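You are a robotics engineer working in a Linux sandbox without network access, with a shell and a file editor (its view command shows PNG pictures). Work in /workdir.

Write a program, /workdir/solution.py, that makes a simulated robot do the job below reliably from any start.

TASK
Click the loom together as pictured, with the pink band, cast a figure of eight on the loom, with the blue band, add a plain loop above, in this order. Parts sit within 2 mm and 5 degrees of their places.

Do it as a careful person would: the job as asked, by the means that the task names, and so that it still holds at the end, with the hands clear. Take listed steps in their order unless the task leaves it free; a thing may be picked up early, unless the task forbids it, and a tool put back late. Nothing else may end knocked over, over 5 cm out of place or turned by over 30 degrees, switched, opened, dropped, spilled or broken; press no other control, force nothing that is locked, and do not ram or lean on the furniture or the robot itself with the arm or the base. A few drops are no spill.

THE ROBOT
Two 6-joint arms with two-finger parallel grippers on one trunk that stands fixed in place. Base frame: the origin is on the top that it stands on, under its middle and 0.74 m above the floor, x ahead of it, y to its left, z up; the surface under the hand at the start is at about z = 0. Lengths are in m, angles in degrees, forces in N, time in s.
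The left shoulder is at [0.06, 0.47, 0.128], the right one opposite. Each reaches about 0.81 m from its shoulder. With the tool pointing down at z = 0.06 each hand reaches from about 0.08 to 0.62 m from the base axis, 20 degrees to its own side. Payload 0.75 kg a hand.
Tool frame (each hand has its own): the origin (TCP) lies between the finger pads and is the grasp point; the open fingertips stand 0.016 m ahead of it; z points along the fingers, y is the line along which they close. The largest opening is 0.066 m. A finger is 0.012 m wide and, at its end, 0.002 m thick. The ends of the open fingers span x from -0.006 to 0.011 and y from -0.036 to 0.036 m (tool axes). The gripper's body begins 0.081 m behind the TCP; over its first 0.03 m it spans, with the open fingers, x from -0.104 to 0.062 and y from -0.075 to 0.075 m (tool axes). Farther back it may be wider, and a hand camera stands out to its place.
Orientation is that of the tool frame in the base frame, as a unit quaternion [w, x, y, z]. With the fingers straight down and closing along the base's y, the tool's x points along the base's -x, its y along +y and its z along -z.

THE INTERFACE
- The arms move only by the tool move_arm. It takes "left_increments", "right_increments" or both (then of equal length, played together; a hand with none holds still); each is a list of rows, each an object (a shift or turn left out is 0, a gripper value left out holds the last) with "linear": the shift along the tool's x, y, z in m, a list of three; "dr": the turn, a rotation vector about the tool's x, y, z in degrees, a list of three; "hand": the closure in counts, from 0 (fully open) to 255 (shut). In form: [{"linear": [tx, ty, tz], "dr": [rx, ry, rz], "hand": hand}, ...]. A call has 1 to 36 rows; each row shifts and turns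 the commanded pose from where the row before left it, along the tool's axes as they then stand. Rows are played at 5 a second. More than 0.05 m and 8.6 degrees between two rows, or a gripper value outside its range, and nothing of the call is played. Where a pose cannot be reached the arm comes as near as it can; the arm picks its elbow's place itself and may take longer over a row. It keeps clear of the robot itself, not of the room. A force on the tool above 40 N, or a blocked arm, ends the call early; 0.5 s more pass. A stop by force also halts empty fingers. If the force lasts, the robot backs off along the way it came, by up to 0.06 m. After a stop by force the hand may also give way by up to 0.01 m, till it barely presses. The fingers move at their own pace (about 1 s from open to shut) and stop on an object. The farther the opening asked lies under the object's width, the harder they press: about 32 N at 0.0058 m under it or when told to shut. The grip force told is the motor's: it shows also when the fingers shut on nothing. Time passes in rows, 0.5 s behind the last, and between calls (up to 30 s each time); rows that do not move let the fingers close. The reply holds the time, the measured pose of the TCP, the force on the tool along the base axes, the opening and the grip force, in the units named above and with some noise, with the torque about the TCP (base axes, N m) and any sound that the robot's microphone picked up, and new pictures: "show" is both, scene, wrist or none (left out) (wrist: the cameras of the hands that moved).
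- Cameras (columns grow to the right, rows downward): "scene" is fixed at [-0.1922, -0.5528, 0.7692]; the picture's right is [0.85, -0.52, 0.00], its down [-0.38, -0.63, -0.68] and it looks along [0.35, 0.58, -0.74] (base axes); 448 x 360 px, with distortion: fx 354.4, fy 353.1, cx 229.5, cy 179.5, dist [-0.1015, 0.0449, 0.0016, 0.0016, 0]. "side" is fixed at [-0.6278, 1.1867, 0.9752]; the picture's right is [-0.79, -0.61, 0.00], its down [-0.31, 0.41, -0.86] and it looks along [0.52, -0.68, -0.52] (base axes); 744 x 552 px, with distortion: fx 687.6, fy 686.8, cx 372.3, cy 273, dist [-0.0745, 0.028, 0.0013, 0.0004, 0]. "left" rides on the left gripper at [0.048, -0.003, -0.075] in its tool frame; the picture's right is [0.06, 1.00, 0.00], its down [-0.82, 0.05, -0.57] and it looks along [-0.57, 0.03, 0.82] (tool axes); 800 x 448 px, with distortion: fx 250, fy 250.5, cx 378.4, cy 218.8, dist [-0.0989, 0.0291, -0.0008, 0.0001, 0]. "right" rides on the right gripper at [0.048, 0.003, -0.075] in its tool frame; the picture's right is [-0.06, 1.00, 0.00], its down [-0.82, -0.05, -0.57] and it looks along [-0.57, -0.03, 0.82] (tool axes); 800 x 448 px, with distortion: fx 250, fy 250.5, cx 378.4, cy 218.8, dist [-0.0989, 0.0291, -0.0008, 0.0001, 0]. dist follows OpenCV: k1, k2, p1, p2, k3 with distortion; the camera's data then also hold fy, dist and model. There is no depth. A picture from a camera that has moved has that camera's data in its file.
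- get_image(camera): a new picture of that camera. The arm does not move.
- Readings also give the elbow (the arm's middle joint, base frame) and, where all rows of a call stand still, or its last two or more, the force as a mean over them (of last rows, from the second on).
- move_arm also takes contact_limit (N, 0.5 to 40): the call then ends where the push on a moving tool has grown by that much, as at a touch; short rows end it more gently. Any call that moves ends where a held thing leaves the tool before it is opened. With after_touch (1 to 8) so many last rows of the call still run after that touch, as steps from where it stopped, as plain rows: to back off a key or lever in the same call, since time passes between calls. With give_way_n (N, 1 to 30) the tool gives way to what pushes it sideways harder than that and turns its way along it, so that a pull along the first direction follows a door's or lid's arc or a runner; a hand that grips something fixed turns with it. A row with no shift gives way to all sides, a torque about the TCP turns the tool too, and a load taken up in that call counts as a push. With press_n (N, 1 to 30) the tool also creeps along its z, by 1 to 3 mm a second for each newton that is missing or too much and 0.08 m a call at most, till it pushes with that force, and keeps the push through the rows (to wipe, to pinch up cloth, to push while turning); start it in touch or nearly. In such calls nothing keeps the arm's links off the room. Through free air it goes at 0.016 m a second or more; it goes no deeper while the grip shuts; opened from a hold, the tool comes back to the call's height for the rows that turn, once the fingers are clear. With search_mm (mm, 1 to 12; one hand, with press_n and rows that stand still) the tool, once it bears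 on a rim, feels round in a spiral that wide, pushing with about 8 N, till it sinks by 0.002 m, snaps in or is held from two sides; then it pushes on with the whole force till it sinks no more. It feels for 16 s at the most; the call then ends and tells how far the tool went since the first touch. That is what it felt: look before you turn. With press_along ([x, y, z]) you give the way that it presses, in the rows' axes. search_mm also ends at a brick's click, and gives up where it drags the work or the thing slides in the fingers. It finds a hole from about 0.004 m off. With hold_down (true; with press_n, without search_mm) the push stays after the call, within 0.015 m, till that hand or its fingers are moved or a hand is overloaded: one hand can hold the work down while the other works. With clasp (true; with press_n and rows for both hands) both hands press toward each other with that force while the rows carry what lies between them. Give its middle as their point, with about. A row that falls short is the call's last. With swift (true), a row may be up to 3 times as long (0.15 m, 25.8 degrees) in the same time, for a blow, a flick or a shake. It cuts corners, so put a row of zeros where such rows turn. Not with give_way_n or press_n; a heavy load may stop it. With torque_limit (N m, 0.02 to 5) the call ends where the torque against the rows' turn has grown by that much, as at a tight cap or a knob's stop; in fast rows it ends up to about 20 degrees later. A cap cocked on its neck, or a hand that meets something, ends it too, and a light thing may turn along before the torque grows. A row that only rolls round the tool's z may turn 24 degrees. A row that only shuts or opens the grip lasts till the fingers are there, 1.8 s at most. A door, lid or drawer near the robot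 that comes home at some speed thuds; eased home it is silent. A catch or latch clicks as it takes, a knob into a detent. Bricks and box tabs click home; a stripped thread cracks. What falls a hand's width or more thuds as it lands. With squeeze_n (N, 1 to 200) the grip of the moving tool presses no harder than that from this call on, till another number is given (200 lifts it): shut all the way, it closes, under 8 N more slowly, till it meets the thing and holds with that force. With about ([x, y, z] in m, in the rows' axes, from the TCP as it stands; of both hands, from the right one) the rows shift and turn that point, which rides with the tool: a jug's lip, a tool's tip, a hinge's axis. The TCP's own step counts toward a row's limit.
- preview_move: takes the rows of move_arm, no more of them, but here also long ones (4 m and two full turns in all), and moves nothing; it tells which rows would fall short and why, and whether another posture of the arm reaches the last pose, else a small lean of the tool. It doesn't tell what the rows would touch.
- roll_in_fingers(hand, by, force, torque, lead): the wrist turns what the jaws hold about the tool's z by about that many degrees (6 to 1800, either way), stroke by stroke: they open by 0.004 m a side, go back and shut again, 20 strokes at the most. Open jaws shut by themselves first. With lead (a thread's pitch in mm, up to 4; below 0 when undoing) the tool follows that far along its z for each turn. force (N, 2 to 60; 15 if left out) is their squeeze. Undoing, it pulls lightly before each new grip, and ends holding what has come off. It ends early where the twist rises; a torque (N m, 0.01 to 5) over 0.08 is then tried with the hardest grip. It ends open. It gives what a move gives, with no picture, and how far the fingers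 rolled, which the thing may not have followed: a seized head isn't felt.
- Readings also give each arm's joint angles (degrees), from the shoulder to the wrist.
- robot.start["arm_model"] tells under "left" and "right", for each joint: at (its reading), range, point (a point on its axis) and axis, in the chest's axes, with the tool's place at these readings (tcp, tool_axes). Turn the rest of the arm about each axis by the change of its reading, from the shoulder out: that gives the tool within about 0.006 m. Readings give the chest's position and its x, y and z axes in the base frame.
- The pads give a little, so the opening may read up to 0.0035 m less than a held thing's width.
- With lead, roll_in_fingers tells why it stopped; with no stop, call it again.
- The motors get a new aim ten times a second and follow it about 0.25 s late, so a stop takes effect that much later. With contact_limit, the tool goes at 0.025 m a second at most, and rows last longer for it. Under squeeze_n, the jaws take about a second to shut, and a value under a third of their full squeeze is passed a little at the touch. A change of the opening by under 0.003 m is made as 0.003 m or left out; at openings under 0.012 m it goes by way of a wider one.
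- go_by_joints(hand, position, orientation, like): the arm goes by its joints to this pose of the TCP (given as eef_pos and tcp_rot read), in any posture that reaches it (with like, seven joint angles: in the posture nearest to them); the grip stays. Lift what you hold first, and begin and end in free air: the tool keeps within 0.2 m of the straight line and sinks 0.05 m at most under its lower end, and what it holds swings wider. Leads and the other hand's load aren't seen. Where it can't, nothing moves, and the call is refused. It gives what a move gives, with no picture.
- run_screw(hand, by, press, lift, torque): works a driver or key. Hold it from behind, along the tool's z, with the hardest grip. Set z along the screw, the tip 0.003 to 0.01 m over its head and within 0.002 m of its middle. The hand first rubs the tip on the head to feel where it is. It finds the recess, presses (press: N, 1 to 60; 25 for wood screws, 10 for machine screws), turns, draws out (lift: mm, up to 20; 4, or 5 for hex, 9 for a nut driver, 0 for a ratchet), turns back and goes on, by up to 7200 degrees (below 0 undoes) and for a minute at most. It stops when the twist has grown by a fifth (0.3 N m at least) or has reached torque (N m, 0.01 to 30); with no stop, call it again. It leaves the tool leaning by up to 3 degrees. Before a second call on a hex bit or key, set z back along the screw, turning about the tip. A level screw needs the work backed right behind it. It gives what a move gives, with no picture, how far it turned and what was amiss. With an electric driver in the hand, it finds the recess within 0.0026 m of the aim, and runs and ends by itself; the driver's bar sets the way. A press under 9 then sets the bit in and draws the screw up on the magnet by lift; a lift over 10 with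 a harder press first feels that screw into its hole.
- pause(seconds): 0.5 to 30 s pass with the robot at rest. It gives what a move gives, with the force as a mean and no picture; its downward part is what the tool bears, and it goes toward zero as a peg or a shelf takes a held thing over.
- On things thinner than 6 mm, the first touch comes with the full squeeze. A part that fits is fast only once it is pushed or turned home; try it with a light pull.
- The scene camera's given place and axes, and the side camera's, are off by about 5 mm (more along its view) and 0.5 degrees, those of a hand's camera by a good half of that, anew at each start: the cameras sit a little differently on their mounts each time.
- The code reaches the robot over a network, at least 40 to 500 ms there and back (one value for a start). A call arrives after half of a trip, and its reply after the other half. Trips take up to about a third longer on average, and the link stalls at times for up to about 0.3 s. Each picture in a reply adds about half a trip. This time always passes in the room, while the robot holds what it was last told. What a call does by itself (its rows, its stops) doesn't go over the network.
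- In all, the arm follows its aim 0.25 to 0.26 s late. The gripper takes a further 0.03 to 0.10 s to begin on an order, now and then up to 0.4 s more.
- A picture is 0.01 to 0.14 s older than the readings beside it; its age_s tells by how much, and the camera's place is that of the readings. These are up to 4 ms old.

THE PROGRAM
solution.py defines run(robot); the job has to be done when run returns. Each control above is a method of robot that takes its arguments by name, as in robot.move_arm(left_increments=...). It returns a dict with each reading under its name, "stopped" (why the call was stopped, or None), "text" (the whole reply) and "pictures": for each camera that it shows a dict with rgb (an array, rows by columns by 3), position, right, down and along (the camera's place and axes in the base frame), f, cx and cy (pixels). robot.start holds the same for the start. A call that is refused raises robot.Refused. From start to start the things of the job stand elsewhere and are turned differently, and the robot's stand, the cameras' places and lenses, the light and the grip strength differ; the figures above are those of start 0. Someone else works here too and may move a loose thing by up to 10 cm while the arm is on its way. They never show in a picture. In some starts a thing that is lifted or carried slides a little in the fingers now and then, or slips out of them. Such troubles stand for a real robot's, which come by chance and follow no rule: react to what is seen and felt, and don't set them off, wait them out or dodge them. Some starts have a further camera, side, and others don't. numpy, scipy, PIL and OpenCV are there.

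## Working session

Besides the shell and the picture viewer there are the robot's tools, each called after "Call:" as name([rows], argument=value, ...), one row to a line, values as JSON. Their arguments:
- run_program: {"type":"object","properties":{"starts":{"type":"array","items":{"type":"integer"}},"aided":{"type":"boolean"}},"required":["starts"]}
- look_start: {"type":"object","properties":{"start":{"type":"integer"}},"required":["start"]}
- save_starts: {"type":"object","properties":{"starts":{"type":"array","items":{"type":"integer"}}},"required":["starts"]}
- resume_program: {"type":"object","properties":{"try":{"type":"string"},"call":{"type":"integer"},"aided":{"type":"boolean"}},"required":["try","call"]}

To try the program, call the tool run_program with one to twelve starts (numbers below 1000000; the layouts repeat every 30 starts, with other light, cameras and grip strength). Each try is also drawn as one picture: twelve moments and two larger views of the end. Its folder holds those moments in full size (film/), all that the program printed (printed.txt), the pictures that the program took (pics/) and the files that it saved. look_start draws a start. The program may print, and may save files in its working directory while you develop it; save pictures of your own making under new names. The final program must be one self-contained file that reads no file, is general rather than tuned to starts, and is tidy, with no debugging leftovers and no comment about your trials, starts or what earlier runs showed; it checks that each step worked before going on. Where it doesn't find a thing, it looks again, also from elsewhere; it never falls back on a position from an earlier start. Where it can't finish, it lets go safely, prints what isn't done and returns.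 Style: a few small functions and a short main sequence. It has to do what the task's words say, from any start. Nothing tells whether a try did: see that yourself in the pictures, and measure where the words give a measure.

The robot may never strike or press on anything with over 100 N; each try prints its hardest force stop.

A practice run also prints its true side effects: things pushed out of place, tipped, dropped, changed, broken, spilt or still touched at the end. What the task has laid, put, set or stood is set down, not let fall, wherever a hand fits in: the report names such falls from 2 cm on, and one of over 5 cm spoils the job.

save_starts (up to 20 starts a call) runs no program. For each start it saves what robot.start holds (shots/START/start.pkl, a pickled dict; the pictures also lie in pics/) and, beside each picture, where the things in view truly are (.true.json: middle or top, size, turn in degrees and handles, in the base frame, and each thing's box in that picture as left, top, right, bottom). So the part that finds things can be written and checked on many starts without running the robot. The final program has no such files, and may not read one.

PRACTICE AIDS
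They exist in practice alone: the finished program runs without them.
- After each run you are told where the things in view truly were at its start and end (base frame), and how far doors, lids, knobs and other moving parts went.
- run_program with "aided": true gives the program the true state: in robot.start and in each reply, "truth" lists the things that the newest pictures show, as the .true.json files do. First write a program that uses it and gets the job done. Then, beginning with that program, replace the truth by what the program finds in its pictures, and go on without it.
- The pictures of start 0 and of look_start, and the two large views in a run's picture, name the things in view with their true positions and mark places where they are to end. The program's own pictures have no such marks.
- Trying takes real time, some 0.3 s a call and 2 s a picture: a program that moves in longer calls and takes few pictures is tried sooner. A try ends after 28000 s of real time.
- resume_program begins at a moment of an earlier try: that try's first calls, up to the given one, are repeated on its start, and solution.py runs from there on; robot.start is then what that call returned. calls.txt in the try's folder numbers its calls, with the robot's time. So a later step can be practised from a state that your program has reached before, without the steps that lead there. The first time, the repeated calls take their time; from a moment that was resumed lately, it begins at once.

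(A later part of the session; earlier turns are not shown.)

```bash
cd /workdir; cat src/40_scene.py src/45_search.py
```

```text
# ---------------------------------------------------------------- the table

MAP_STEP = 0.002
MAP_X, MAP_Y = np.arange(-0.24, 0.6, MAP_STEP), np.arange(-0.7, 0.7, MAP_STEP)
MAP = np.stack(np.meshgrid(MAP_X, MAP_Y, [0.0], indexing='ij'), -1)[:, :, 0]
# The robot's own feet, shoulders and mast, as upright cylinders: x, y to both sides, radius, height.
FIXTURES = [(0.06, 0.47, 0.105, 0.04), (-0.08, 0.47, 0.09, 0.09), (0.06, 0.47, 0.06, 0.2),
            (0.0, 0.0, 0.057, 0.085), (-0.025, 0.0, 0.03, 1.0), (-0.065, 0.0, 0.03, 1.0), (-0.105, 0.0, 0.03, 1.0)]
# From the board's middle: the free table to each side, the band stand ahead, and the seats along the board.
TABLE_HALF, STAND = 0.68, 0.11
SEATS = (0.09, 0.03, -0.03, -0.09)
# The board, its seats and the band stand, as boxes: the place from the board's middle, and a top corner (mm).
FITTINGS = ([(0, 0, (43, 141, 12)), (0, 0, (12, 163, 6))] + [(0, y, (25, 10, 14)) for y in SEATS]
            + [(STAND, 0, corner) for corner in ((14, 52, 15), (13, 73, 6), (3, 36, 25))])
# For the left hand: where it waits, where it turns on long ways, and from where it looks the table over (x, y, tilt).
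PARK, HUB = (0.27, 0.47, 0.24), (0.24, 0.25, 0.18)
SURVEY = [(0.3, 0.4, -15), (0.3, 0.14, -15), (0.24, 0.3, 0), (0.2, 0.14, 0), (0.08, 0.2, 0), (-0.03, 0.22, 10)]


def mapped(views, measure, height=0.0, cells=MAP):
    """For each cell of the table map, the mean of measure(view) over the views that show it, the nearest first."""
    total, weights = np.zeros(cells.shape[:2]), np.full(cells.shape[:2], 1e-9)
    for view in views:
        pixels = view.project(cells + [0, 0, height])
        weight = sample(view.free, pixels) / norm(cells - view.pose[:3, 3], axis=-1) ** 4
        total += weight * sample(np.float32(measure(view)), pixels)
        weights += weight
    return total / weights


def shows_table(view):
    colours = cv2.blur(view.rgb, (3, 3))
    blue, magenta = view.tints(colours)
    return (abs(blue) < 0.075) & (abs(magenta) < 0.05) & (colours.mean(-1) > 60)


def shows_board(view):
    colours = cv2.blur(view.rgb, (3, 3))
    blue, magenta = view.tints(colours)
    return (blue > 0.3) & (abs(magenta) < 0.15) & (colours.mean(-1) > 55)


def on_map(values, points):
    return ndimage.map_coordinates(values, ((points[:, :2] - MAP[0, 0, :2]) / MAP_STEP).T, order=0, mode='nearest')


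def enter_solid(heights, corners):
    """Enter the solid between these corners in a map of heights."""
    cells = np.int32(((corners[:, 1::-1] - MAP[0, 0, 1::-1]) / MAP_STEP).round())
    inside = cv2.fillConvexPoly(np.zeros(heights.shape, np.uint8), cv2.convexHull(cells), 1) > 0
    heights[inside] = np.maximum(heights[inside], corners[:, 2].max())


def open_table(views):
    """The cells of the map where these pictures show bare table, or small things on it."""
    return ndimage.minimum_filter(ndimage.maximum_filter(mapped(views, shows_table) > 0.7, 21), 21)


def upright_at(place, arm):
    """The tool pointing down at a place on this arm's side."""
    return shift(*np.multiply(place, [1, arm.sign, 1])) @ DOWN


class Scene:
    """What is known of the table: the board's pose, bare places and how high things stand."""

    def __init__(self, robot):
        self.robot = robot
        self.arms = [Arm(robot, 'left'), Arm(robot, 'right')]
        self.board = self.casting = None
        self.fixed = self.heights = np.zeros(MAP.shape[:2])
        self.table = np.zeros(MAP.shape[:2], bool)
        self.loose, self.seated, self.failed = [], [], []
        self.sides = -0.62, 0.62

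    def travel(self, arm, goal, **options):
        """Take the hand through free air by the lowest way that clears everything, taking new aim near its end."""
        if not arm.reaches(goal, -1):
            raise Trouble('a place is out of reach')
        last = arm.solve(goal)
        hub = np.r_[arm.solve(upright_at(HUB, arm))[:5], (arm.joints[5] + last[5]) / 2]
        routes = [[last]]
        for middle, height in product(([], [hub]), (0.055, 0.07, 0.085, 0.105, 0.13, 0.18)):
            up, down = (arm.solve(arm.lifted(pose, height - pose[2, 3])) for pose in (arm.pose, goal))
            routes.append([up, *middle, down, last])
        hull = np.r_[HAND_HULL, finger_points(arm.width), finger_points(options.get('opening', 0)), arm.load]
        heights = ndimage.maximum_filter(self.heights, 15)

        def cost(route):
            way = way_through([arm.joints, *route])
            beside, above = (np.array([self.clearance(arm, joints, hull, tops) for joints in way]) / MM
                             for tops in (heights, self.heights))
            risk = (np.clip(20 - beside, 0, 30) ** 2 + 10 * np.clip(-above, 0, 30) ** 2).sum()
            return risk + len(way) + 0.5 * max(arm.pose_at(joints)[2, 3] for joints in way) / MM

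        routes.sort(key=cost)
        way = way_through([arm.joints, *next(filter(arm.may_go, routes), routes[0])])
        TRACE.append(('travel', SPY.n, [round(self.clearance(arm, joints, hull, heights) / MM) for joints in way], round(max(arm.pose_at(joints)[2, 3] for joints in way) / MM)))  #DBG
        if len(way) > 7:
            arm.follow(way_through([arm.joints, *way[:-4]]), **options)
            way, options = way_through([arm.joints, *way[-4:]]), {}
        arm.follow(way, **options)
        TRACE.append(('arrived', SPY.n, (arm.pose - goal)[:3, 3] / MM))  #DBG
        if norm((arm.pose - goal)[:3, 3]) > 0.025:
            raise Trouble('the %s arm did not get where it should' % arm.side)

    def park(self, arm):
        """Take an arm out of the way; tells whether it had to move."""
        arm.tweak = np.eye(4)
        away = norm((arm.pose - upright_at(PARK, arm))[:3, 3]) > 0.03
        if away:
            self.travel(arm, upright_at(PARK, arm))
        return away

    def make_way(self, arm):
        return self.park(self.arms[arm.sign > 0])

    def survey(self, arm):
        """Pictures of this arm's half of the table."""
        views = []
        for x, y, tilt in SURVEY:
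            self.travel(arm, flat(x, y * arm.sign, 0, 0.21) @ turn('y', tilt) @ DOWN, opening=FULL_OPEN)
            views.append(arm.look())
        return views

    def map_heights(self, views):
        """Map what does not move; behind any wide edge past the band stand, something is taken to rise like a card."""
        def shows_flat(view):
            return ndimage.minimum_filter(shows_table(view), 3) | (purple(view.rgb) > 0.1)

        ahead, aside, _ = np.moveaxis(carry(inv(self.board), MAP), -1, 0)
        edges = mapped(views, shows_flat) < 0.6
        behind = np.maximum.accumulate(edges & (ahead > STAND + 0.04 * (abs(aside) < 0.1)) | (ahead > 0.25))
        hidden = ndimage.binary_opening(ndimage.maximum_filter(behind, (1, 9)), np.ones((1, 90)))
        ramp = np.minimum(2 * np.cumsum(hidden, 0) * MAP_STEP + 0.012 * hidden, 0.27)
        self.fixed = ndimage.maximum_filter(ramp, (3, 29))
        self.sides = [side * max(TABLE_HALF + side * self.board[1, 3], 0.62) for side in (-1, 1)]
        outside = (MAP_Y < max(self.sides[0], MAP_Y[1])) | (MAP_Y > min(self.sides[1], MAP_Y[-2]))
        self.fixed[-1] = self.fixed[:, outside] = 1
        self.table = open_table(views)
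        for x, y, corner in FITTINGS:
            enter_solid(self.fixed, carry(self.board @ shift(x, y), mirrored([corner])))
        for x, y, radius, top in FIXTURES:
            self.fixed[np.hypot(MAP[..., 0] - x, abs(MAP[..., 1]) - y) < radius] = top
        self.map_parts()

    def map_parts(self, without=None):
        self.heights = self.fixed.copy()
        for part in self.loose + self.seated:
            if part is not without:
                enter_solid(self.heights, carry(part.pose, part.hull))

    def parts(self, kind):
        return [part for part in self.loose + self.seated if isinstance(part, kind)]

    def near_board(self, points):
        """Whether a part with its middle at these points could lie on the board, or lean on it."""
        return (abs(carry(inv(self.board), points)[..., :2]) < BOARD_HALF + 0.04).all(-1)

    def height_at(self, points):
        return on_map(self.heights, points)

    def clearance(self, arm, joints, hull=HAND_HULL, heights=None):
        """By how much the hand clears everything on the table, and the elbow the table's sides."""
        points, elbow = carry(arm.pose_at(joints), hull), arm.elbow(joints)[1]
        below = on_map(self.heights if heights is None else heights, points)
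        return min((points[:, 2] - below).min(), elbow - self.sides[0], self.sides[1] - elbow)

    def allows(self, arm, pose, room=0.012, margin=3.0):
        """Whether the hand can take a pose, unless things went wrong there twice."""
        failures = sum(norm((pose - place)[:3] * [0.1, 0.1, 0.1, 1]) < 0.05
                       for hand, place in self.failed if hand is arm)
        return failures < 2 and arm.reaches(pose, margin) and self.clearance(arm, arm.solve(pose)) > room

    def permits(self, arm, poses):
        """Whether the robot's own guard lets the tool take these poses, one after the other."""
        approach = [upright_at(HUB, arm), arm.lifted(poses[0], 0.13 - poses[0][2, 3])]
        stops = [arm.solve(pose) for pose in approach + poses]
        return arm.may_go(stops) or self.make_way(arm) and arm.may_go(stops)

    def viewpoint(self, arm, eyes, sights):
        """A pose of the tool with its camera at one of these places, from which it sees all these points."""
        def will_do(pose):
            return (arm.sees(pose, sights).all() and self.allows(arm, pose, 0.035, 4)
                    and self.clearance(arm, arm.solve(pose), finger_points(FULL_OPEN)) > 0.025)

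        def candidates():
            for eye, tilt in product(eyes, (0, 20, -20, 40)):
                poses = [flat(*eye[:2], yaw, eye[2]) @ turn('y', tilt) @ DOWN @ shift(*-arm.mount[:3, 3])
                         for yaw in range(0, 360, 20)]
                yield from sorted(filter(will_do, poses), key=lambda pose: norm(arm.solve(pose) - arm.joints))[:1]

        for pose in islice(candidates(), 6):
            if self.permits(arm, [pose]):
                return pose
        raise Trouble('a place cannot be looked at')

    def views_across(self, place, distance, corner, first=None):
        """Slanting pictures of a level rectangle (corner in mm) from both its sides, by any hand that can take them."""
        top, views = 25 * self.near_board(place[:3, 3]), []
        sights = carry(place, mirrored([(*corner, 0), (0, 0, 0), (0, corner[1], top), (corner[0] / 2, corner[1], top)]))
        for side in (1, -1):
            eyes = [carry(place @ turn('z', yaw) @ turn('x', side * slant), [0, 0, distance * far])
                    for slant, far in ((45, 1), (35, 1.2), (20, 1.2)) for yaw in (0, 25, -25)]
            for arm in sorted(self.arms, key=lambda arm: norm(arm.shoulder - place[:3, 3]) * (arm is not first)):
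                with suppress(Trouble):
                    pose = self.viewpoint(arm, eyes, sights)
                    self.make_way(arm)
                    self.travel(arm, pose, opening=FULL_OPEN)
                    views.append(arm.look())
                    break
        return views

    def find_board(self, views):
        """A first guess of the board's pose: the blue-grey patch of its size."""
        blue = mapped(views, shows_board, BOARD_TOP) > 0.4
        labels, count = ndimage.label(ndimage.binary_opening(ndimage.binary_closing(blue, iterations=4), iterations=6))
        guesses = []
        for label in range(1, count + 1):
            centre, size, angle = cv2.minAreaRect(np.float32(MAP[labels == label][:, :2] / MM))
            miss = norm(np.sort(size) * MM - 2 * BOARD_HALF)
            guesses.append((miss, *np.array(centre) * MM, wrap(2 * (angle + 90 * (size[0] > size[1]))) / 2))
        if not guesses or min(guesses)[0] > 0.12:
            return None
        return flat(*min(guesses)[1:])

    def board_views(self, arm, count=8):
        """Pictures of the board from postures that differ as much as they can."""
        poses = [self.board @ flat(0, aside * arm.sign, yaw, height) @ turn('y', tilt) @ DOWN @ shift(-back)
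                 for aside in (0.03, 0.1, 0.17, 0.24) for yaw in range(0, 360, 45)
                 for tilt, height, back in ((0, 0.07, 0.02), (0, 0.13, 0.03), (30, 0.09, 0.03), (-20, 0.09, 0.0))]
        poses = [pose for pose in poses if self.allows(arm, pose, 0.04, 6)]
        rim = carry(self.board, [[*BOARD_HALF * [x, y], 0] for x in (-1, 1) for y in (-1, -0.5, 0, 0.5, 1)])
        poses = [pose for pose in poses if arm.sees(pose, rim).sum() > 6]
        joints = np.array([arm.solve(pose) for pose in poses]).reshape(-1, 6)
        if len(poses) < 4:
            raise Trouble('the board cannot be seen from enough sides')
        chosen = [int(abs(joints[:, 5]).argmin())]
        while len(chosen) < min(count, len(poses)):
            apart = norm((joints[:, None] - joints[chosen]) * [2, 1, 1, 1, 1, 0.4], axis=-1)
            chosen.append(int(apart.min(1).argmax()))
        views = []
        for index in sorted(chosen, key=lambda i: joints[i, 5]):
            self.travel(arm, poses[index])
            views.append(arm.look())
        return views

    def calibrate(self, views):
        """Fit joint offsets, camera mounts and the board's pose to pictures of the board and of the fingers."""
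        mounts, board = [arm.mount for arm in self.arms], self.board
        doubt = np.r_[np.tile([2.5] * 6 + [2, 3, 4, 0.3, 0.3, 0.3] + [4, 2, 0.7, 0.2, 0.25, 0.01], 2), 30, 30, 10]

        def adopt(x):
            for arm, mount, part in zip(self.arms, mounts, (x[:18], x[18:36])):
                arm.offsets, arm.mount = part[:6], mount @ nudge(part[6:12])
                arm.stand = shift(*arm.shoulder) @ nudge(part[12:]) @ shift(*-arm.shoulder)
            self.board = board @ nudge([x[36], x[37], 0, 0, 0, x[38]])

        def camera(view):
            return inv(self.board) @ view.arm.pose_at(view.joints) @ view.arm.mount

        def weigh(information, noise):
            return np.linalg.cholesky(inv(inv(information + 1e-6 * np.eye(6)) + np.diag(np.square(noise)))).T

        def misses(x):
            adopt(x)
            return np.concatenate([x / doubt] + [weight @ step_between(seen, view.arm.mount if own else camera(view))
                                                 for view, own, seen, weight in sights])

        fingers = []
        for view in views:
            seen, information, count = fit_fingers(view, view.arm.mount)
            if count > 50:
                fingers.append((view, True, seen, weigh(information, [0.6] * 3 + [0.1] * 3)))
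        x = np.zeros(39)
        for spread, reaches in ((15, (60, 35, 20, 10, 5, 3)), (5, (20, 10, 5, 3)), (2, (8, 4, 3))):
            sights = list(fingers)
            for view in views:
                seen, information, count = fit_board(view, camera(view), [spread] * 3 + [spread / 3] * 3, reaches)
                if count > 60:
                    sights.append((view, False, seen, weigh(information, [0.3] * 3 + [0.09] * 3)))
            x = least_squares(misses, x, loss='soft_l1', max_nfev=12, x_scale=doubt).x
            adopt(x)
            cost = norm(misses(x)) ** 2 / 2  #DBG
        for view in views:
            view.pose = self.board @ camera(view)
        note_calibration(self, sights, views); say('calib', len(fingers), len(sights) - len(fingers), round(cost))  #DBG

    def prepare(self):
        """Look the table over and calibrate both arms; gives the pictures of the table."""
        views = []
        for arm in self.arms:
            self.park(arm)
        for arm in self.arms:
            own = self.survey(arm)
            arm.table_tint = np.median(np.concatenate(
                [np.reshape([tint[:150:4, 200:600:4] for tint in view.tints()], (2, -1)) for view in own], 1), 1)
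            views += own
            self.park(arm)
        self.board = self.find_board(views)
        if self.board is None:
            raise Trouble('the loom board was not found')
        self.map_heights(views)
        close = []
        for arm in self.arms:
            close += self.board_views(arm)
            self.park(arm)
        self.calibrate(views + close)
        self.map_heights(views)
        return views



# ---------------------------------------------------------------- the parts as they are found and held

# The tool's pose on a part, the opening to come with, the width to expect and the squeeze.
Grip = namedtuple('Grip', 'pose opening width squeeze')
# About how high a part rests that has fallen on the board.
PERCH = 0.012


def reach_down(lean, yaw):
    """The tool's pose round the lowest point of its fingertips, leaning about the line along which they close."""
    corner = TIP + np.array([(lean != 0) + 4.5 * np.sign(lean), 0, 0]) * MM
    return turn('z', yaw) @ turn('y', -lean) @ DOWN @ shift(*-corner)


def upright(pose):
    return pose[2, 2] > 0.7


def resting(pose, across, spin):
    """The doubt about a part that rests on the table: it may only shift along it and spin."""
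    up = abs(pose[2, :3]).round()
    return np.r_[across * (1 - up), spin * up] + 0.02


def best_of(scene, kind, level, raised, least):
    """Of rows of scores and poses, one for each way to lie, the best pose in the best row; None if it scores too low.

    A pose counts unless it is inside the board; in the raised rows, it also has to be off the table.
    """
    def possible(pose):
        middle = kind(pose).middle
        return middle[2] > on_map(scene.fixed, middle[None])[0] - 5 * MM

    def lifted(pose):
        points = carry(pose, kind.hull * [0.9, 0.9, 1])
        sunk = np.minimum(on_map(scene.fixed, points), PERCH) - points[:, 2]
        return shift(z=np.clip(sunk.max(), 0, 5 * MM)) @ pose

    rows = [[(score, pose) for score, pose in row if pose is not None and possible(pose)] for row in level]
    rows += [[(score, lifted(pose)) for score, pose in row if pose is not None and kind(pose).raised] for row in raised]
    best = max(rows, key=lambda fits: sum(score for score, _ in fits))
    score, pose = max(best, key=lambda fit: fit[0], default=(0, None))
    return pose if score > least else None


class Part:
    """A loose or seated part; its frame is in the middle of its underside, with x along it.

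    Each kind tells its hull, the poses that it rests in, the grips that seat it (home) or only move it (spare), how
    high over its seat it is lined up (lead_in) and within how many mm (play), the yaws at which it may sit (ways),
    and where the fingertips press it home (crown).
    """

    def __init__(self, pose):
        self.pose = pose

    @property
    def middle(self):
        return carry(self.pose, self.hull.mean(0))

    @property
    def floor(self):
        return carry(self.pose, self.hull)[:, 2].min()

    @property
    def raised(self):
        """Whether one end at least is off the table."""
        return self.floor + abs(self.pose[2, 0]) * np.ptp(self.hull[:, 0]) > 5 * MM

    def doubt(self):
        return np.array([2, 2, 1.5, 3, 2, 3]) if self.raised else resting(self.pose, 2, 3)

    def grips(self, pose):
        """The grips that come from above and do not reach under the part."""
        floor = carry(pose, self.hull)[:, 2].min() - 0.3 * MM
        return [grip for grip in self.home_grips + self.spare_grips if (pose @ grip.pose)[2, 2] < -0.57
                and carry(pose @ grip.pose, finger_points(grip.opening))[:, 2].min() > floor]


def round_cross(roll, depth):
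    """A frame rolled about a cross piece's middle line, so many mm beyond it."""
    return shift(z=4.4 * MM) @ turn('x', roll) @ shift(z=-depth * MM)


class Cross(Part):
    name, clear = 'cross piece', False
    hull = mirrored([(x, 7, z) for x in (10, 21) for z in (0, 8.8)])
    rests = [shift(z=height * MM) @ turn('x', roll) @ shift(z=-4.4 * MM)
             for roll, height in ((0, 4.4), (90, 7), (-90, 7), (180, 4.4))]
    home_grips = [Grip(shift(z=5.5 * MM) @ reach_down(0, yaw), 0.026, 0.013, 200) for yaw in (0, 180)]
    # Leaning, by its sides or its studs.
    spare_grips = [Grip(shift(z=z * MM) @ reach_down(lean, yaw + way), opening, width, 15) for z, way, opening, width
                   in ((1.5, 0, 0.024, 0.013), (1.5, 90, 0.05, 0.04), (6.5, 0, 0.024, 0.013))
                   for lean in (0, 30, -30) for yaw in (0, 180)]
    # By its tabs, at a slant that lets it be tipped over.
    spare_grips += [Grip(round_cross(roll + yaw / 30, depth) @ reach_down(0, yaw), 0.052, 0.04, 15)
                    for depth, rolls in ((4.5, (45, -45)), (1.5, (135, -135))) for roll in rolls for yaw in (90, -90)]
    # By its top and underside, as it lies on a side.
    spare_grips += [Grip(round_cross(roll, 3) @ reach_down(lean, yaw), 0.022, 0.008, 15)
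                    for roll in (90, -90) for lean in (0, 30, -30) for yaw in (0, 180)]
    lead_in, play, ways = 3 * MM, 0.9, (0, 180)
    crown, crown_width = (0, 0, 8.85 * MM), 0.016

    @staticmethod
    def fit(view, guess, doubt):
        return fit_cross(view, guess, doubt)

    @staticmethod
    def spot(scene, views):
        """Level frames where these pictures hint at a piece, those seen from nearest first."""
        known = [part.pose for part in scene.parts(Cross)]
        hints = [(norm((view.pose - place)[:3, 3]), place) for view in views
                 for place in spot_crosses(view, purple_patches(view, known), 4 * MM)]
        hints.sort(key=lambda hint: hint[0])
        return [place for _, place in hints if on_map(scene.fixed, place[None, :3, 3]) < 0.03]

    @staticmethod
    def recognise(scene, views, place):
        """The pose of the piece that these pictures show near a place, on whichever face it lies; or None."""
        def distance(spot):
            return norm((spot - place)[:2, 3])

        def sights(floor):
            for view, patches in pictures:
                spots = sorted(spot_crosses(view, patches, floor + 4 * MM), key=distance)
                yield from ((view, patches, shift(z=-4 * MM) @ spot) for spot in spots[:1] if distance(spot) < 0.045)

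        def scored(view, patches, pose):
            if pose is None:
                return 0, None
            model = painted(view, pose, CROSS_SOLIDS) & (patches >= 0)
            seen = np.isin(patches, patches[model]) & (patches > 0)
            return (model & seen).sum() / max((model | seen).sum(), 1), pose

        def on_table(rest):
            for view, patches, spot in sights(0):
                pose = fit_cross(view, spot @ rest, [8, 8, 8, 2, 2, 2] + resting(rest, 0, 8))
                if pose is not None:
                    pose = fit_cross(view, flat(*Cross(pose).middle[:2], yaw_of(pose)) @ rest, resting(rest, 5, 5))
                yield scored(view, patches, pose)

        def on_board(roll, start):
            pose = start @ round_cross(roll, 4.4)
            for view, patches, _ in perched * 3:
                pose = None if pose is None else fit_cross(view, pose, [2, 2, 2, 5, 5, 6])
                yield scored(view, patches, pose)

        pictures = [(view, purple_patches(view, [part.pose for part in scene.parts(Cross)])) for view in views]
        perched = list(sights(PERCH + 3 * MM)) if scene.near_board(place[:3, 3]) else []
        level = [list(on_table(rest)) for rest in Cross.rests]
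        raised = [list(on_board(roll, spot))[-len(perched):]
                  for roll in (0, 20, -20, 90, -90, 180) for _, _, spot in perched]
        say('  recognise', [v.name for v, _, _ in sights(0)], [[round(float(c), 2) for c, _ in t] for t in level + raised])  #DBG
        return best_of(scene, Cross, level, raised, 0.76)


class Bar(Part):
    name, clear = 'peg bar', True
    hull = mirrored([(x, 4.4, z) for x in (10, 32, 54) for z in (0, PEG_TOP)])
    rests = [ON_ITS_SIDE, ON_ITS_SIDE @ turn('z', 180), np.eye(4)]
    home_grips = [Grip(shift(z=2 * MM) @ reach_down(0, yaw), 0.022, 0.008, 200) for yaw in (0, 180)]
    # Round two neighbouring pegs, with the fingers' lowest point on the table as the bar lies.
    spare_grips = [Grip(inv(rest) @ shift(along * MM, -4.5 * MM, 0.5 * MM) @ reach_down(lean, yaw), 0.034, 0.025, 15)
                   for rest in rests[:2] for slants in (((47, 90), (-42, -90), (0, 90), (0, -90)), ((-15, 90),))
                   for along in (0, -20, 20, -40, 40) for lean, yaw in slants]
    lead_in, play, ways = 6.5 * MM, 1.3, (0,)
    crown, crown_width = (10 * MM, 0, PEG_TOP * MM), 0.0

    @staticmethod
    def fit(view, guess, doubt):
        contrast, pose = fit_bar([view], guess, doubt, 10 * (doubt[0] > 3))
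        view.count = round(contrast, 3)  #DBG
        return pose if contrast > 0.14 else None

    @staticmethod
    def spot(scene, views):
        """Level frames where these pictures hint at a bar: on the table, the clearest first, and then on the board."""
        def unexplained(view):
            parts = [part for part in scene.parts(Part) if carry(inv(view.pose), part.middle)[2] > 0.08]
            hulls = [carry(part.pose, part.hull * [1.05, 1.2, 1.05]) for part in parts]
            return view.sparkle * ~painted(view, np.eye(4), hulls)

        unknown = open_table(views) & ~ndimage.binary_dilation(scene.heights > 0)
        combs = spot_combs(mapped(views, lambda view: view.sparkle, 4.5 * MM), unknown, MAP_STEP)
        yield from (flat(*MAP[cell][:2], yaw) for score, cell, yaw in combs if score > 0.1)
        for view in views[:2]:
            combs = spot_combs(mapped([view], unexplained, PERCH + 6 * MM), scene.near_board(MAP), MAP_STEP)
            yield from (flat(*MAP[cell][:2], yaw) for _, cell, yaw in combs[:1])

    @staticmethod
    def recognise(scene, views, place):
        """The pose of the bar that these pictures show near a place, lying or standing; or None."""
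        def on_board(roll):
            fit = 0, place @ shift(z=PERCH + 7 * MM) @ turn('x', roll) @ shift(z=-PEG_TOP / 2 * MM)
            for doubt in ([5, 5, 5, 10, 4, 4], [5, 3, 3, 12, 3, 3], [3, 2, 2, 8, 2, 2]):
                fit = fit_bar(views, fit[1], doubt)
            return [fit] * len(views)

        guesses = [place @ flat(0, aside * MM, yaw) @ ON_ITS_SIDE for aside, yaw in ((0, 0), (0, 180), (14, 180))]
        guesses += [place @ shift(0, aside * MM) for aside in (7, -4)]
        level, raised = [[fit_bar([view], guess, resting(guess, 5, 3)) for view in views] for guess in guesses], []
        if views and scene.near_board(place[:3, 3]) and best_of(scene, Bar, level, [], 0.33) is None:
            raised = [on_board(roll) for roll in (0, 50, -50, 85, -85, 110, -110)]
        say('  recognise', [v.name for v in views], [[round(float(c), 2) for c, _ in t] for t in level], [round(float(t[0][0]), 2) for t in raised])  #DBG
        return best_of(scene, Bar, level, raised, 0.2)


def enter_part(scene, kind, pose, last):
    """Enter a part as loose, unless it is known.

    Its ends look alike: it is taken to lie on the side, or else to point the way, that it did in its last pose.
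    """
    ways = pose, pose @ turn('z', 180)
    part = kind(max(ways, key=lambda way: 2 * way[2, :2] @ last[2, :2] + way[:3, 0] @ last[:3, 0]))
    room = np.ptp(kind.hull, axis=0) / 2 + 3 * MM
    if all((abs((part.middle - other.middle) @ other.pose[:3, :3]) > room).any() for other in scene.parts(kind)):
        scene.loose.append(part)
        scene.map_parts()


def follow_hints(scene, kind, views, last, tried):
    """Enter the parts of a kind that these pictures hint at, each once it is recognised in them or in closer ones."""
    half, most = kind.hull[:, :2].max(0) / MM, len(tried) + 8 - len(scene.parts(kind))
    for place in kind.spot(scene, views):
        if all((abs(step_between(other, place)[:2]) > [1.8 * half[0], 16]).any() for other in tried):
            tried.append(place)
            pose = None if kind.clear else kind.recognise(scene, views, place)
            if pose is None or not upright(pose) or scene.near_board(pose[:3, 3]):
                pose = kind.recognise(scene, scene.views_across(place, 0.165, half + 8), place)
            say('  hint', place[:2, 3] / MM, round(yaw_of(place)), None if pose is None else (kind(pose).middle / MM, round(yaw_of(pose)), pose[2, :3]))  #DBG
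            if pose is not None:
                enter_part(scene, kind, pose, last)
        if len(scene.parts(kind)) == 4 or len(tried) == most:
            break


def search(scene, kind, last, views=()):
    """Find the missing parts of a kind: in these pictures, else round the last pose of one, else outward from there."""
    grid = [np.array(spot) for spot in product((0.0, 0.2, 0.4), (-0.4, -0.2, 0.0, 0.2, 0.4))]
    spots, tried = [last[:2, 3]] + sorted(grid, key=lambda spot: norm(spot - last[:2, 3])), []
    while len(scene.parts(kind)) < 4 and (views or spots):
        say(' search', spots[:1])  #DBG
        follow_hints(scene, kind, views or scene.views_across(flat(*spots.pop(0), 0), 0.25, (60, 60)), last, tried)
        views = ()
```

```bash
cd /workdir; ls runs/056_start100/pics/*.png | xargs -n1 basename | sort -n | tr '\n' ' '; cat runs/056_start100/pics/999_right.json
```

```text
000_left.png 000_right.png 000_scene.png 000_side.png 013_left.png 018_left.png 023_left.png 028_left.png 031_left.png 035_left.png 044_right.png 049_right.png 054_right.png 059_right.png 062_right.png 066_right.png 075_left.png 080_left.png 085_left.png 090_left.png 095_left.png 099_left.png 104_left.png 109_left.png 118_right.png 121_right.png 126_right.png 130_right.png 135_right.png 140_right.png 143_right.png 148_right.png 157_left.png 163_left.png 168_left.png 174_left.png 180_left.png 185_left.png 191_left.png 196_left.png 249_right.png 264_right.png 283_left.png 296_left.png 314_left.png 355_right.png 368_right.png 387_left.png 398_left.png 416_left.png 427_right.png 448_right.png 465_right.png 489_right.png 501_right.png 515_right.png 530_right.png 535_right.png 555_right.png 599_left.png 613_left.png 630_left.png 647_left.png 655_left.png 667_left.png 709_left.png 730_left.png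 744_left.png 759_left.png 776_left.png 798_left.png 811_left.png 835_left.png 848_left.png 863_left.png 882_left.png 896_left.png 927_left.png 941_left.png 958_left.png 973_left.png 986_left.png 995_right.png 999_right.png 1013_right.png 1022_left.png 1034_left.png 1053_left.png 1069_left.png 1082_left.png 1094_left.png 1109_left.png 1123_left.png 1136_left.png 1151_left.png 1164_left.png 1177_left.png 1197_left.png 1211_left.png 1225_left.png 1239_left.png {"position": [0.3975, 0.0019, 0.088], "right": [-0.9999, -0.0051, 0.0085], "down": [0.0063, 0.3418, 0.9397], "along": [-0.0076, 0.9397, -0.3417], "f": 250.0, "cx": 378.4, "cy": 218.8, "fy": 250.5, "dist": [-0.0989, 0.0291, -0.0008, 0.0001, 0], "model": "radial", "age_s": 0.038}
```

```bash
cd /workdir; cat > /tmp/m.py <<'E'
import cv2, numpy as np, sys
d='runs/056_start100/pics/'
names=['999_right','1013_right','1022_left','1034_left','1053_left','1069_left']
ims=[cv2.imread(d+n+'.png') for n in names]
for i,n in zip(ims,names): cv2.putText(i,n,(5,20),0,0.6,(0,0,255),2)
cv2.imwrite('v/a.png',np.vstack([np.hstack(ims[i:i+2]) for i in range(0,6,2)]))
E
python /tmp/m.py
```

```text
(no output)
```

View /workdir/v/a.png

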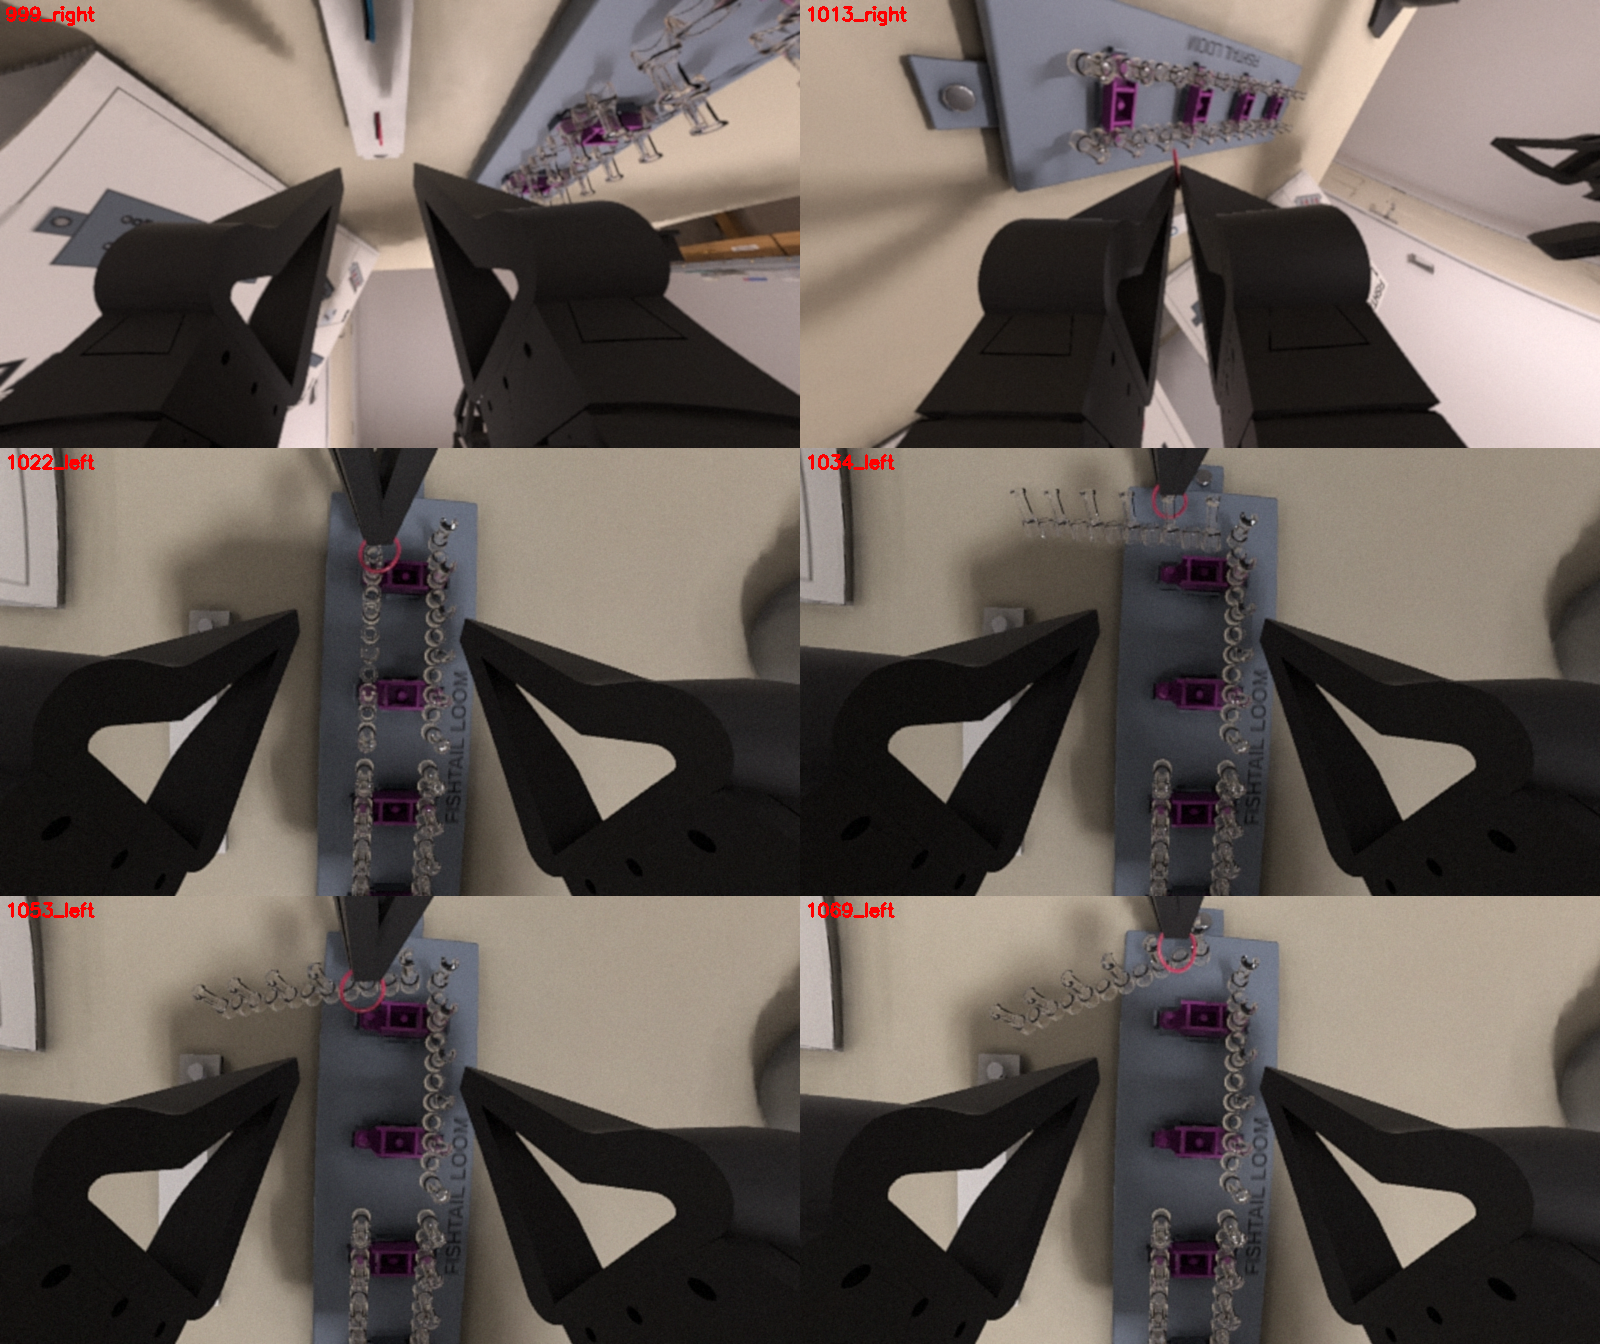

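```bash
cd /workdir; cat > /tmp/m.py <<'E'
import cv2, numpy as np, sys
d='runs/056_start100/pics/'
names=sys.argv[1:]
ims=[cv2.resize(cv2.imread(d+n+'.png')[20:260,180:580],None,fx=1.3,fy=1.3,interpolation=cv2.INTER_CUBIC) for n in names]
for i,n in zip(ims,names): cv2.putText(i,n,(5,20),0,0.6,(0,0,255),2)
while len(ims)%3: ims.append(ims[0]*0)
cv2.imwrite('v/a.png',np.vstack([np.hstack(ims[i:i+3]) for i in range(0,len(ims),3)]))
E
python /tmp/m.py 427_right 448_right 465_right 489_right 501_right 515_right 530_right 535_right 555_right; sed -n 395,540p runs/056_start100/calls.txt | awk '{printf "%s:%s%s ", $1,$2,($4=="move_arm"?"":"p")}'
```

```text
395:578.9 396:580.1 397:581.3 398:582.8 399:584.8 400:585.1p 401:588.1 402:590.2 403:592.1 404:593.1 405:594.4 406:595.6 407:596.7 408:597.9 409:599.0 410:600.6 411:602.1 412:603.7 413:605.2 414:606.8 415:608.3 416:609.9 417:610.8 418:611.7 419:613.3 420:615.3 421:616.2 422:616.8p 423:617.0p 424:617.2p 425:617.5p 426:617.8p 427:618.2p 428:623.0 429:624.9 430:625.1p 431:625.4p 432:625.6p 433:626.0p 434:626.3p 435:626.5p 436:626.8p 437:627.1p 438:627.4p 439:627.6p 440:628.1p 441:628.4p 442:633.2 443:635.1 444:636.1 445:637.4 446:639.3 447:640.5 448:641.6 449:642.6 450:645.0 451:646.9 452:647.3p 453:655.2 454:657.4 455:658.3 456:660.3 457:661.5 458:662.7 459:663.8 460:664.8 461:666.3 462:668.3 463:668.5p 464:668.8p 465:669.3p 466:677.2 467:678.6 468:680.7 469:681.7 470:683.1 471:684.8 472:686.0 473:687.2 474:688.3 475:689.5 476:690.5 477:692.2 478:694.1 479:694.5p 480:696.9 481:699.0 482:701.0 483:701.9 484:703.2 485:704.4 486:705.5 487:706.6 488:707.6 489:709.0 490:710.2 491:711.3 492:712.5 493:713.6 494:714.8 495:716.0 496:717.1 497:718.7 498:720.2 499:721.9 500:723.4 501:725.0 502:726.5 503:727.5 504:728.5 505:730.0 506:732.0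 507:732.9 508:733.4p 509:733.8p 510:737.8 511:739.9 512:740.1p 513:740.4p 514:740.8p 515:741.1p 516:741.3p 517:741.6p 518:741.9p 519:742.1p 520:742.5p 521:742.8p 522:743.1p 523:743.4p 524:743.6p 525:743.9p 526:744.1p 527:744.4p 528:744.6p 529:745.0p 530:745.3p 531:745.5p 532:745.8p 533:746.0p 534:746.3p 535:746.5p 536:746.8p 537:747.1p 538:747.6p 539:747.8p 540:748.1p 
```

View /workdir/v/a.png

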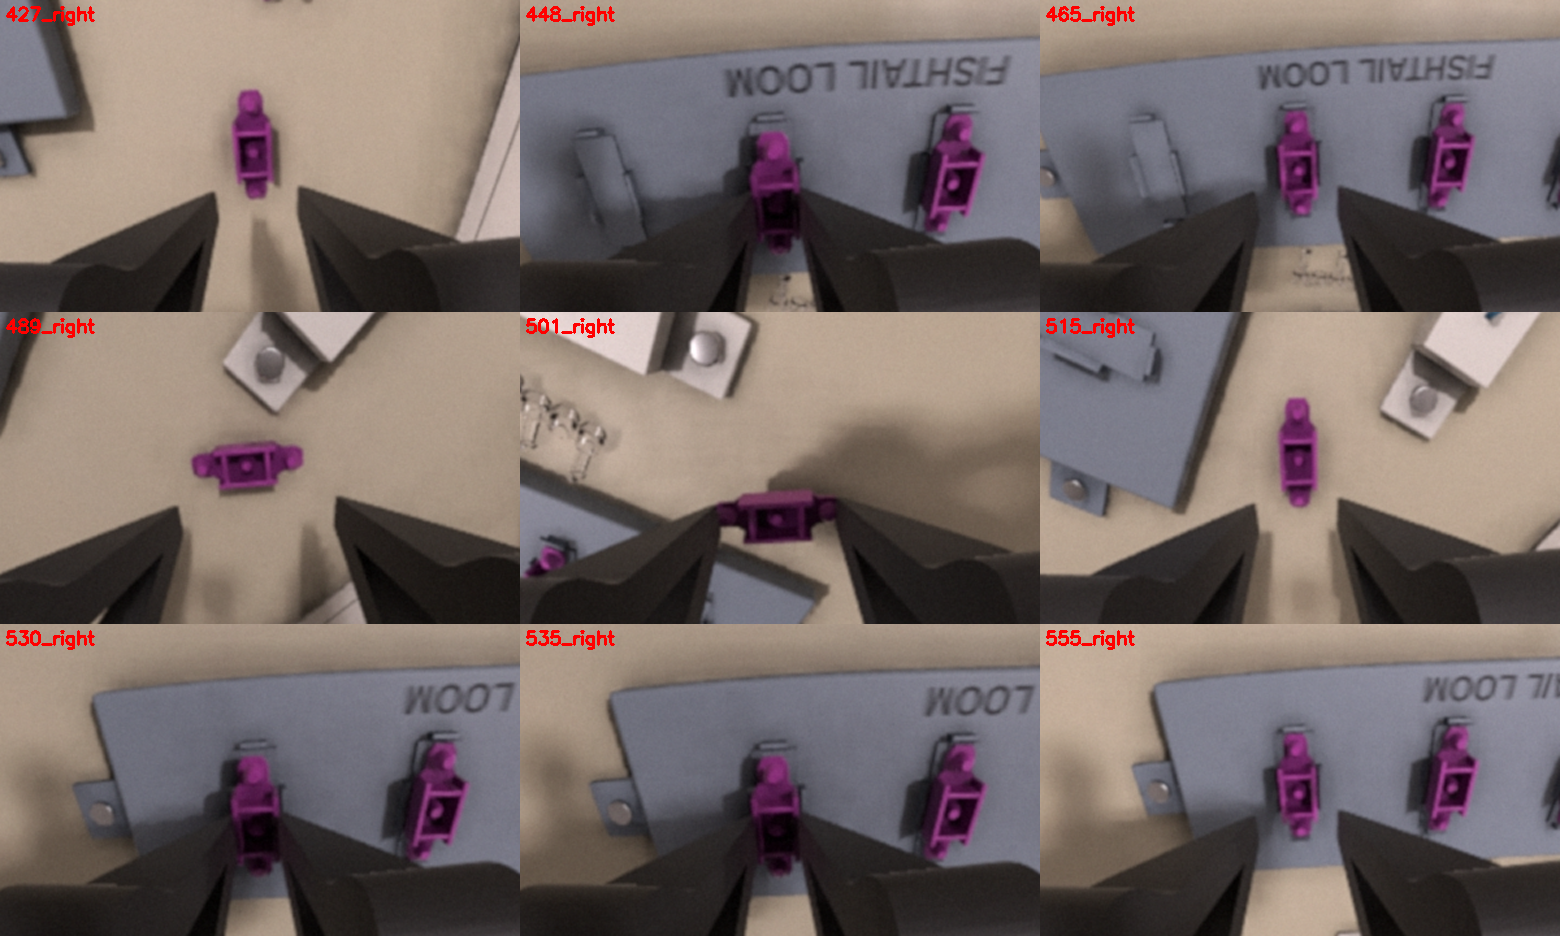

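```bash
cd /workdir; python /tmp/m.py 744_left 759_left 776_left 848_left 863_left 882_left 958_left 973_left 986_left 647_left 655_left 667_left; sed -n 680,1075p runs/056_start100/calls.txt | awk '{if ($4=="move_arm") printf "%s:%.1f ", $1,$2-p; p=$2}'
```

```text
680:912.6 681:1.2 682:1.1 683:1.0 684:1.5 685:2.0 686:1.1 690:3.8 691:1.9 692:1.0 693:1.6 694:1.8 695:1.1 696:1.1 697:1.2 698:1.1 699:1.0 700:1.7 701:2.0 703:2.4 704:1.9 705:2.0 706:0.9 707:1.6 708:1.1 709:1.3 710:1.1 711:1.2 712:1.2 713:1.1 714:1.6 715:1.6 716:1.5 717:1.6 718:0.9 719:0.9 720:1.6 721:2.0 722:1.1 723:1.0 743:3.2 744:1.9 745:0.9 746:1.6 747:2.1 748:1.2 749:1.1 750:1.2 751:0.9 752:1.9 753:2.0 755:6.2 756:1.9 757:0.9 758:2.5 759:1.1 760:1.2 761:1.2 762:1.1 763:1.1 764:1.0 765:1.5 766:2.0 779:3.9 780:2.0 781:0.9 782:1.7 783:1.9 784:1.2 785:1.1 786:1.2 787:1.0 788:1.5 789:2.0 791:2.0 792:1.9 793:2.0 794:0.9 795:1.6 796:1.2 797:1.1 798:1.2 799:1.1 800:1.2 801:1.5 802:1.6 803:1.5 804:1.0 805:1.0 806:1.5 807:2.0 808:1.0 812:3.7 813:2.0 825:3.7 826:2.2 827:0.9 828:1.7 829:1.8 830:1.1 831:1.2 832:1.1 833:1.3 834:1.2 835:0.9 836:2.0 837:1.9 839:2.1 840:2.1 841:1.0 842:2.5 843:1.2 844:1.2 845:1.2 846:1.1 847:1.2 848:1.2 849:1.1 850:1.0 851:1.5 852:2.0 856:4.4 857:1.9 869:5.3 870:2.2 871:0.9 872:1.7 873:2.0 874:1.1 875:1.2 876:1.2 877:1.1 878:1.2 879:0.9 880:2.0 881:2.0 883:6.0 884:2.1 885:1.0 886:2.4 887:1.2 888:1.1 889:1.2 890:1.1 891:1.1 892:1.2 893:0.9 894:1.6 895:1.9 899:3.2 900:2.2 901:0.9 902:1.6 903:2.0 904:1.1 905:1.2 906:1.1 907:1.8 908:1.2 909:1.2 910:1.0 911:1.6 912:2.0 914:2.1 915:2.0 916:0.9 917:1.6 918:1.2 919:1.1 920:1.4 921:1.1 922:1.2 923:1.5 924:1.6 925:1.0 926:0.9 927:1.6 928:1.9 929:1.0 932:4.1 933:2.0 935:6.2 936:2.1 937:1.0 939:3.5 940:2.0 941:0.9 942:1.7 943:1.2 944:1.9 945:1.2 946:1.1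 947:1.2 948:1.1 949:1.0 950:1.5 951:2.2 953:3.2 954:1.9 955:1.0 957:4.1 958:2.2 959:1.1 960:1.2 961:1.1 962:1.2 963:2.1 964:0.9 965:2.1 966:1.8 967:1.2 968:1.7 969:3.2 970:3.1 971:3.2 972:1.2 973:1.7 974:1.2 975:0.9 976:1.3 977:1.8 978:1.1 979:1.3 980:1.2 981:1.2 982:3.2 983:1.2 984:3.1 985:3.2 986:1.7 987:1.1 988:1.8 989:1.9 990:1.2 991:6.5 992:2.2 993:1.2 994:0.9 995:2.1 996:1.8 997:1.2 998:1.7 999:1.2 1000:3.2 1001:1.2 1002:1.2 1003:3.2 1004:1.1 1005:1.1 1006:3.2 1007:1.8 1008:1.1 1009:1.0 1010:1.3 1011:1.8 1012:3.2 1013:3.2 1014:3.1 1015:1.8 1016:1.7 1017:2.0 1018:6.6 1019:1.2 1020:2.1 1021:1.2 1022:1.0 1023:2.1 1024:1.7 1025:1.2 1026:1.1 1027:1.8 1028:3.1 1029:3.3 1030:1.2 1031:3.1 1032:1.1 1033:1.8 1034:1.0 1035:1.2 1036:2.0 1037:3.1 1038:3.4 1039:3.2 1040:1.7 1041:2.0 1042:1.9 1043:6.6 1044:2.1 1045:1.2 1046:1.1 1047:1.2 1048:0.9 1049:2.1 1050:1.8 1051:1.2 1052:1.7 1053:3.2 1054:3.1 1055:1.2 1056:3.1 1057:1.2 1058:1.1 1059:1.8 1060:1.1 1061:1.2 1062:0.9 1063:1.3 1064:1.7 1065:3.2 1066:3.1 1067:3.2 1068:1.7 1069:1.8 1070:1.9 1071:6.6 1072:2.2 1073:1.1 1074:1.2 1075:0.9 
```

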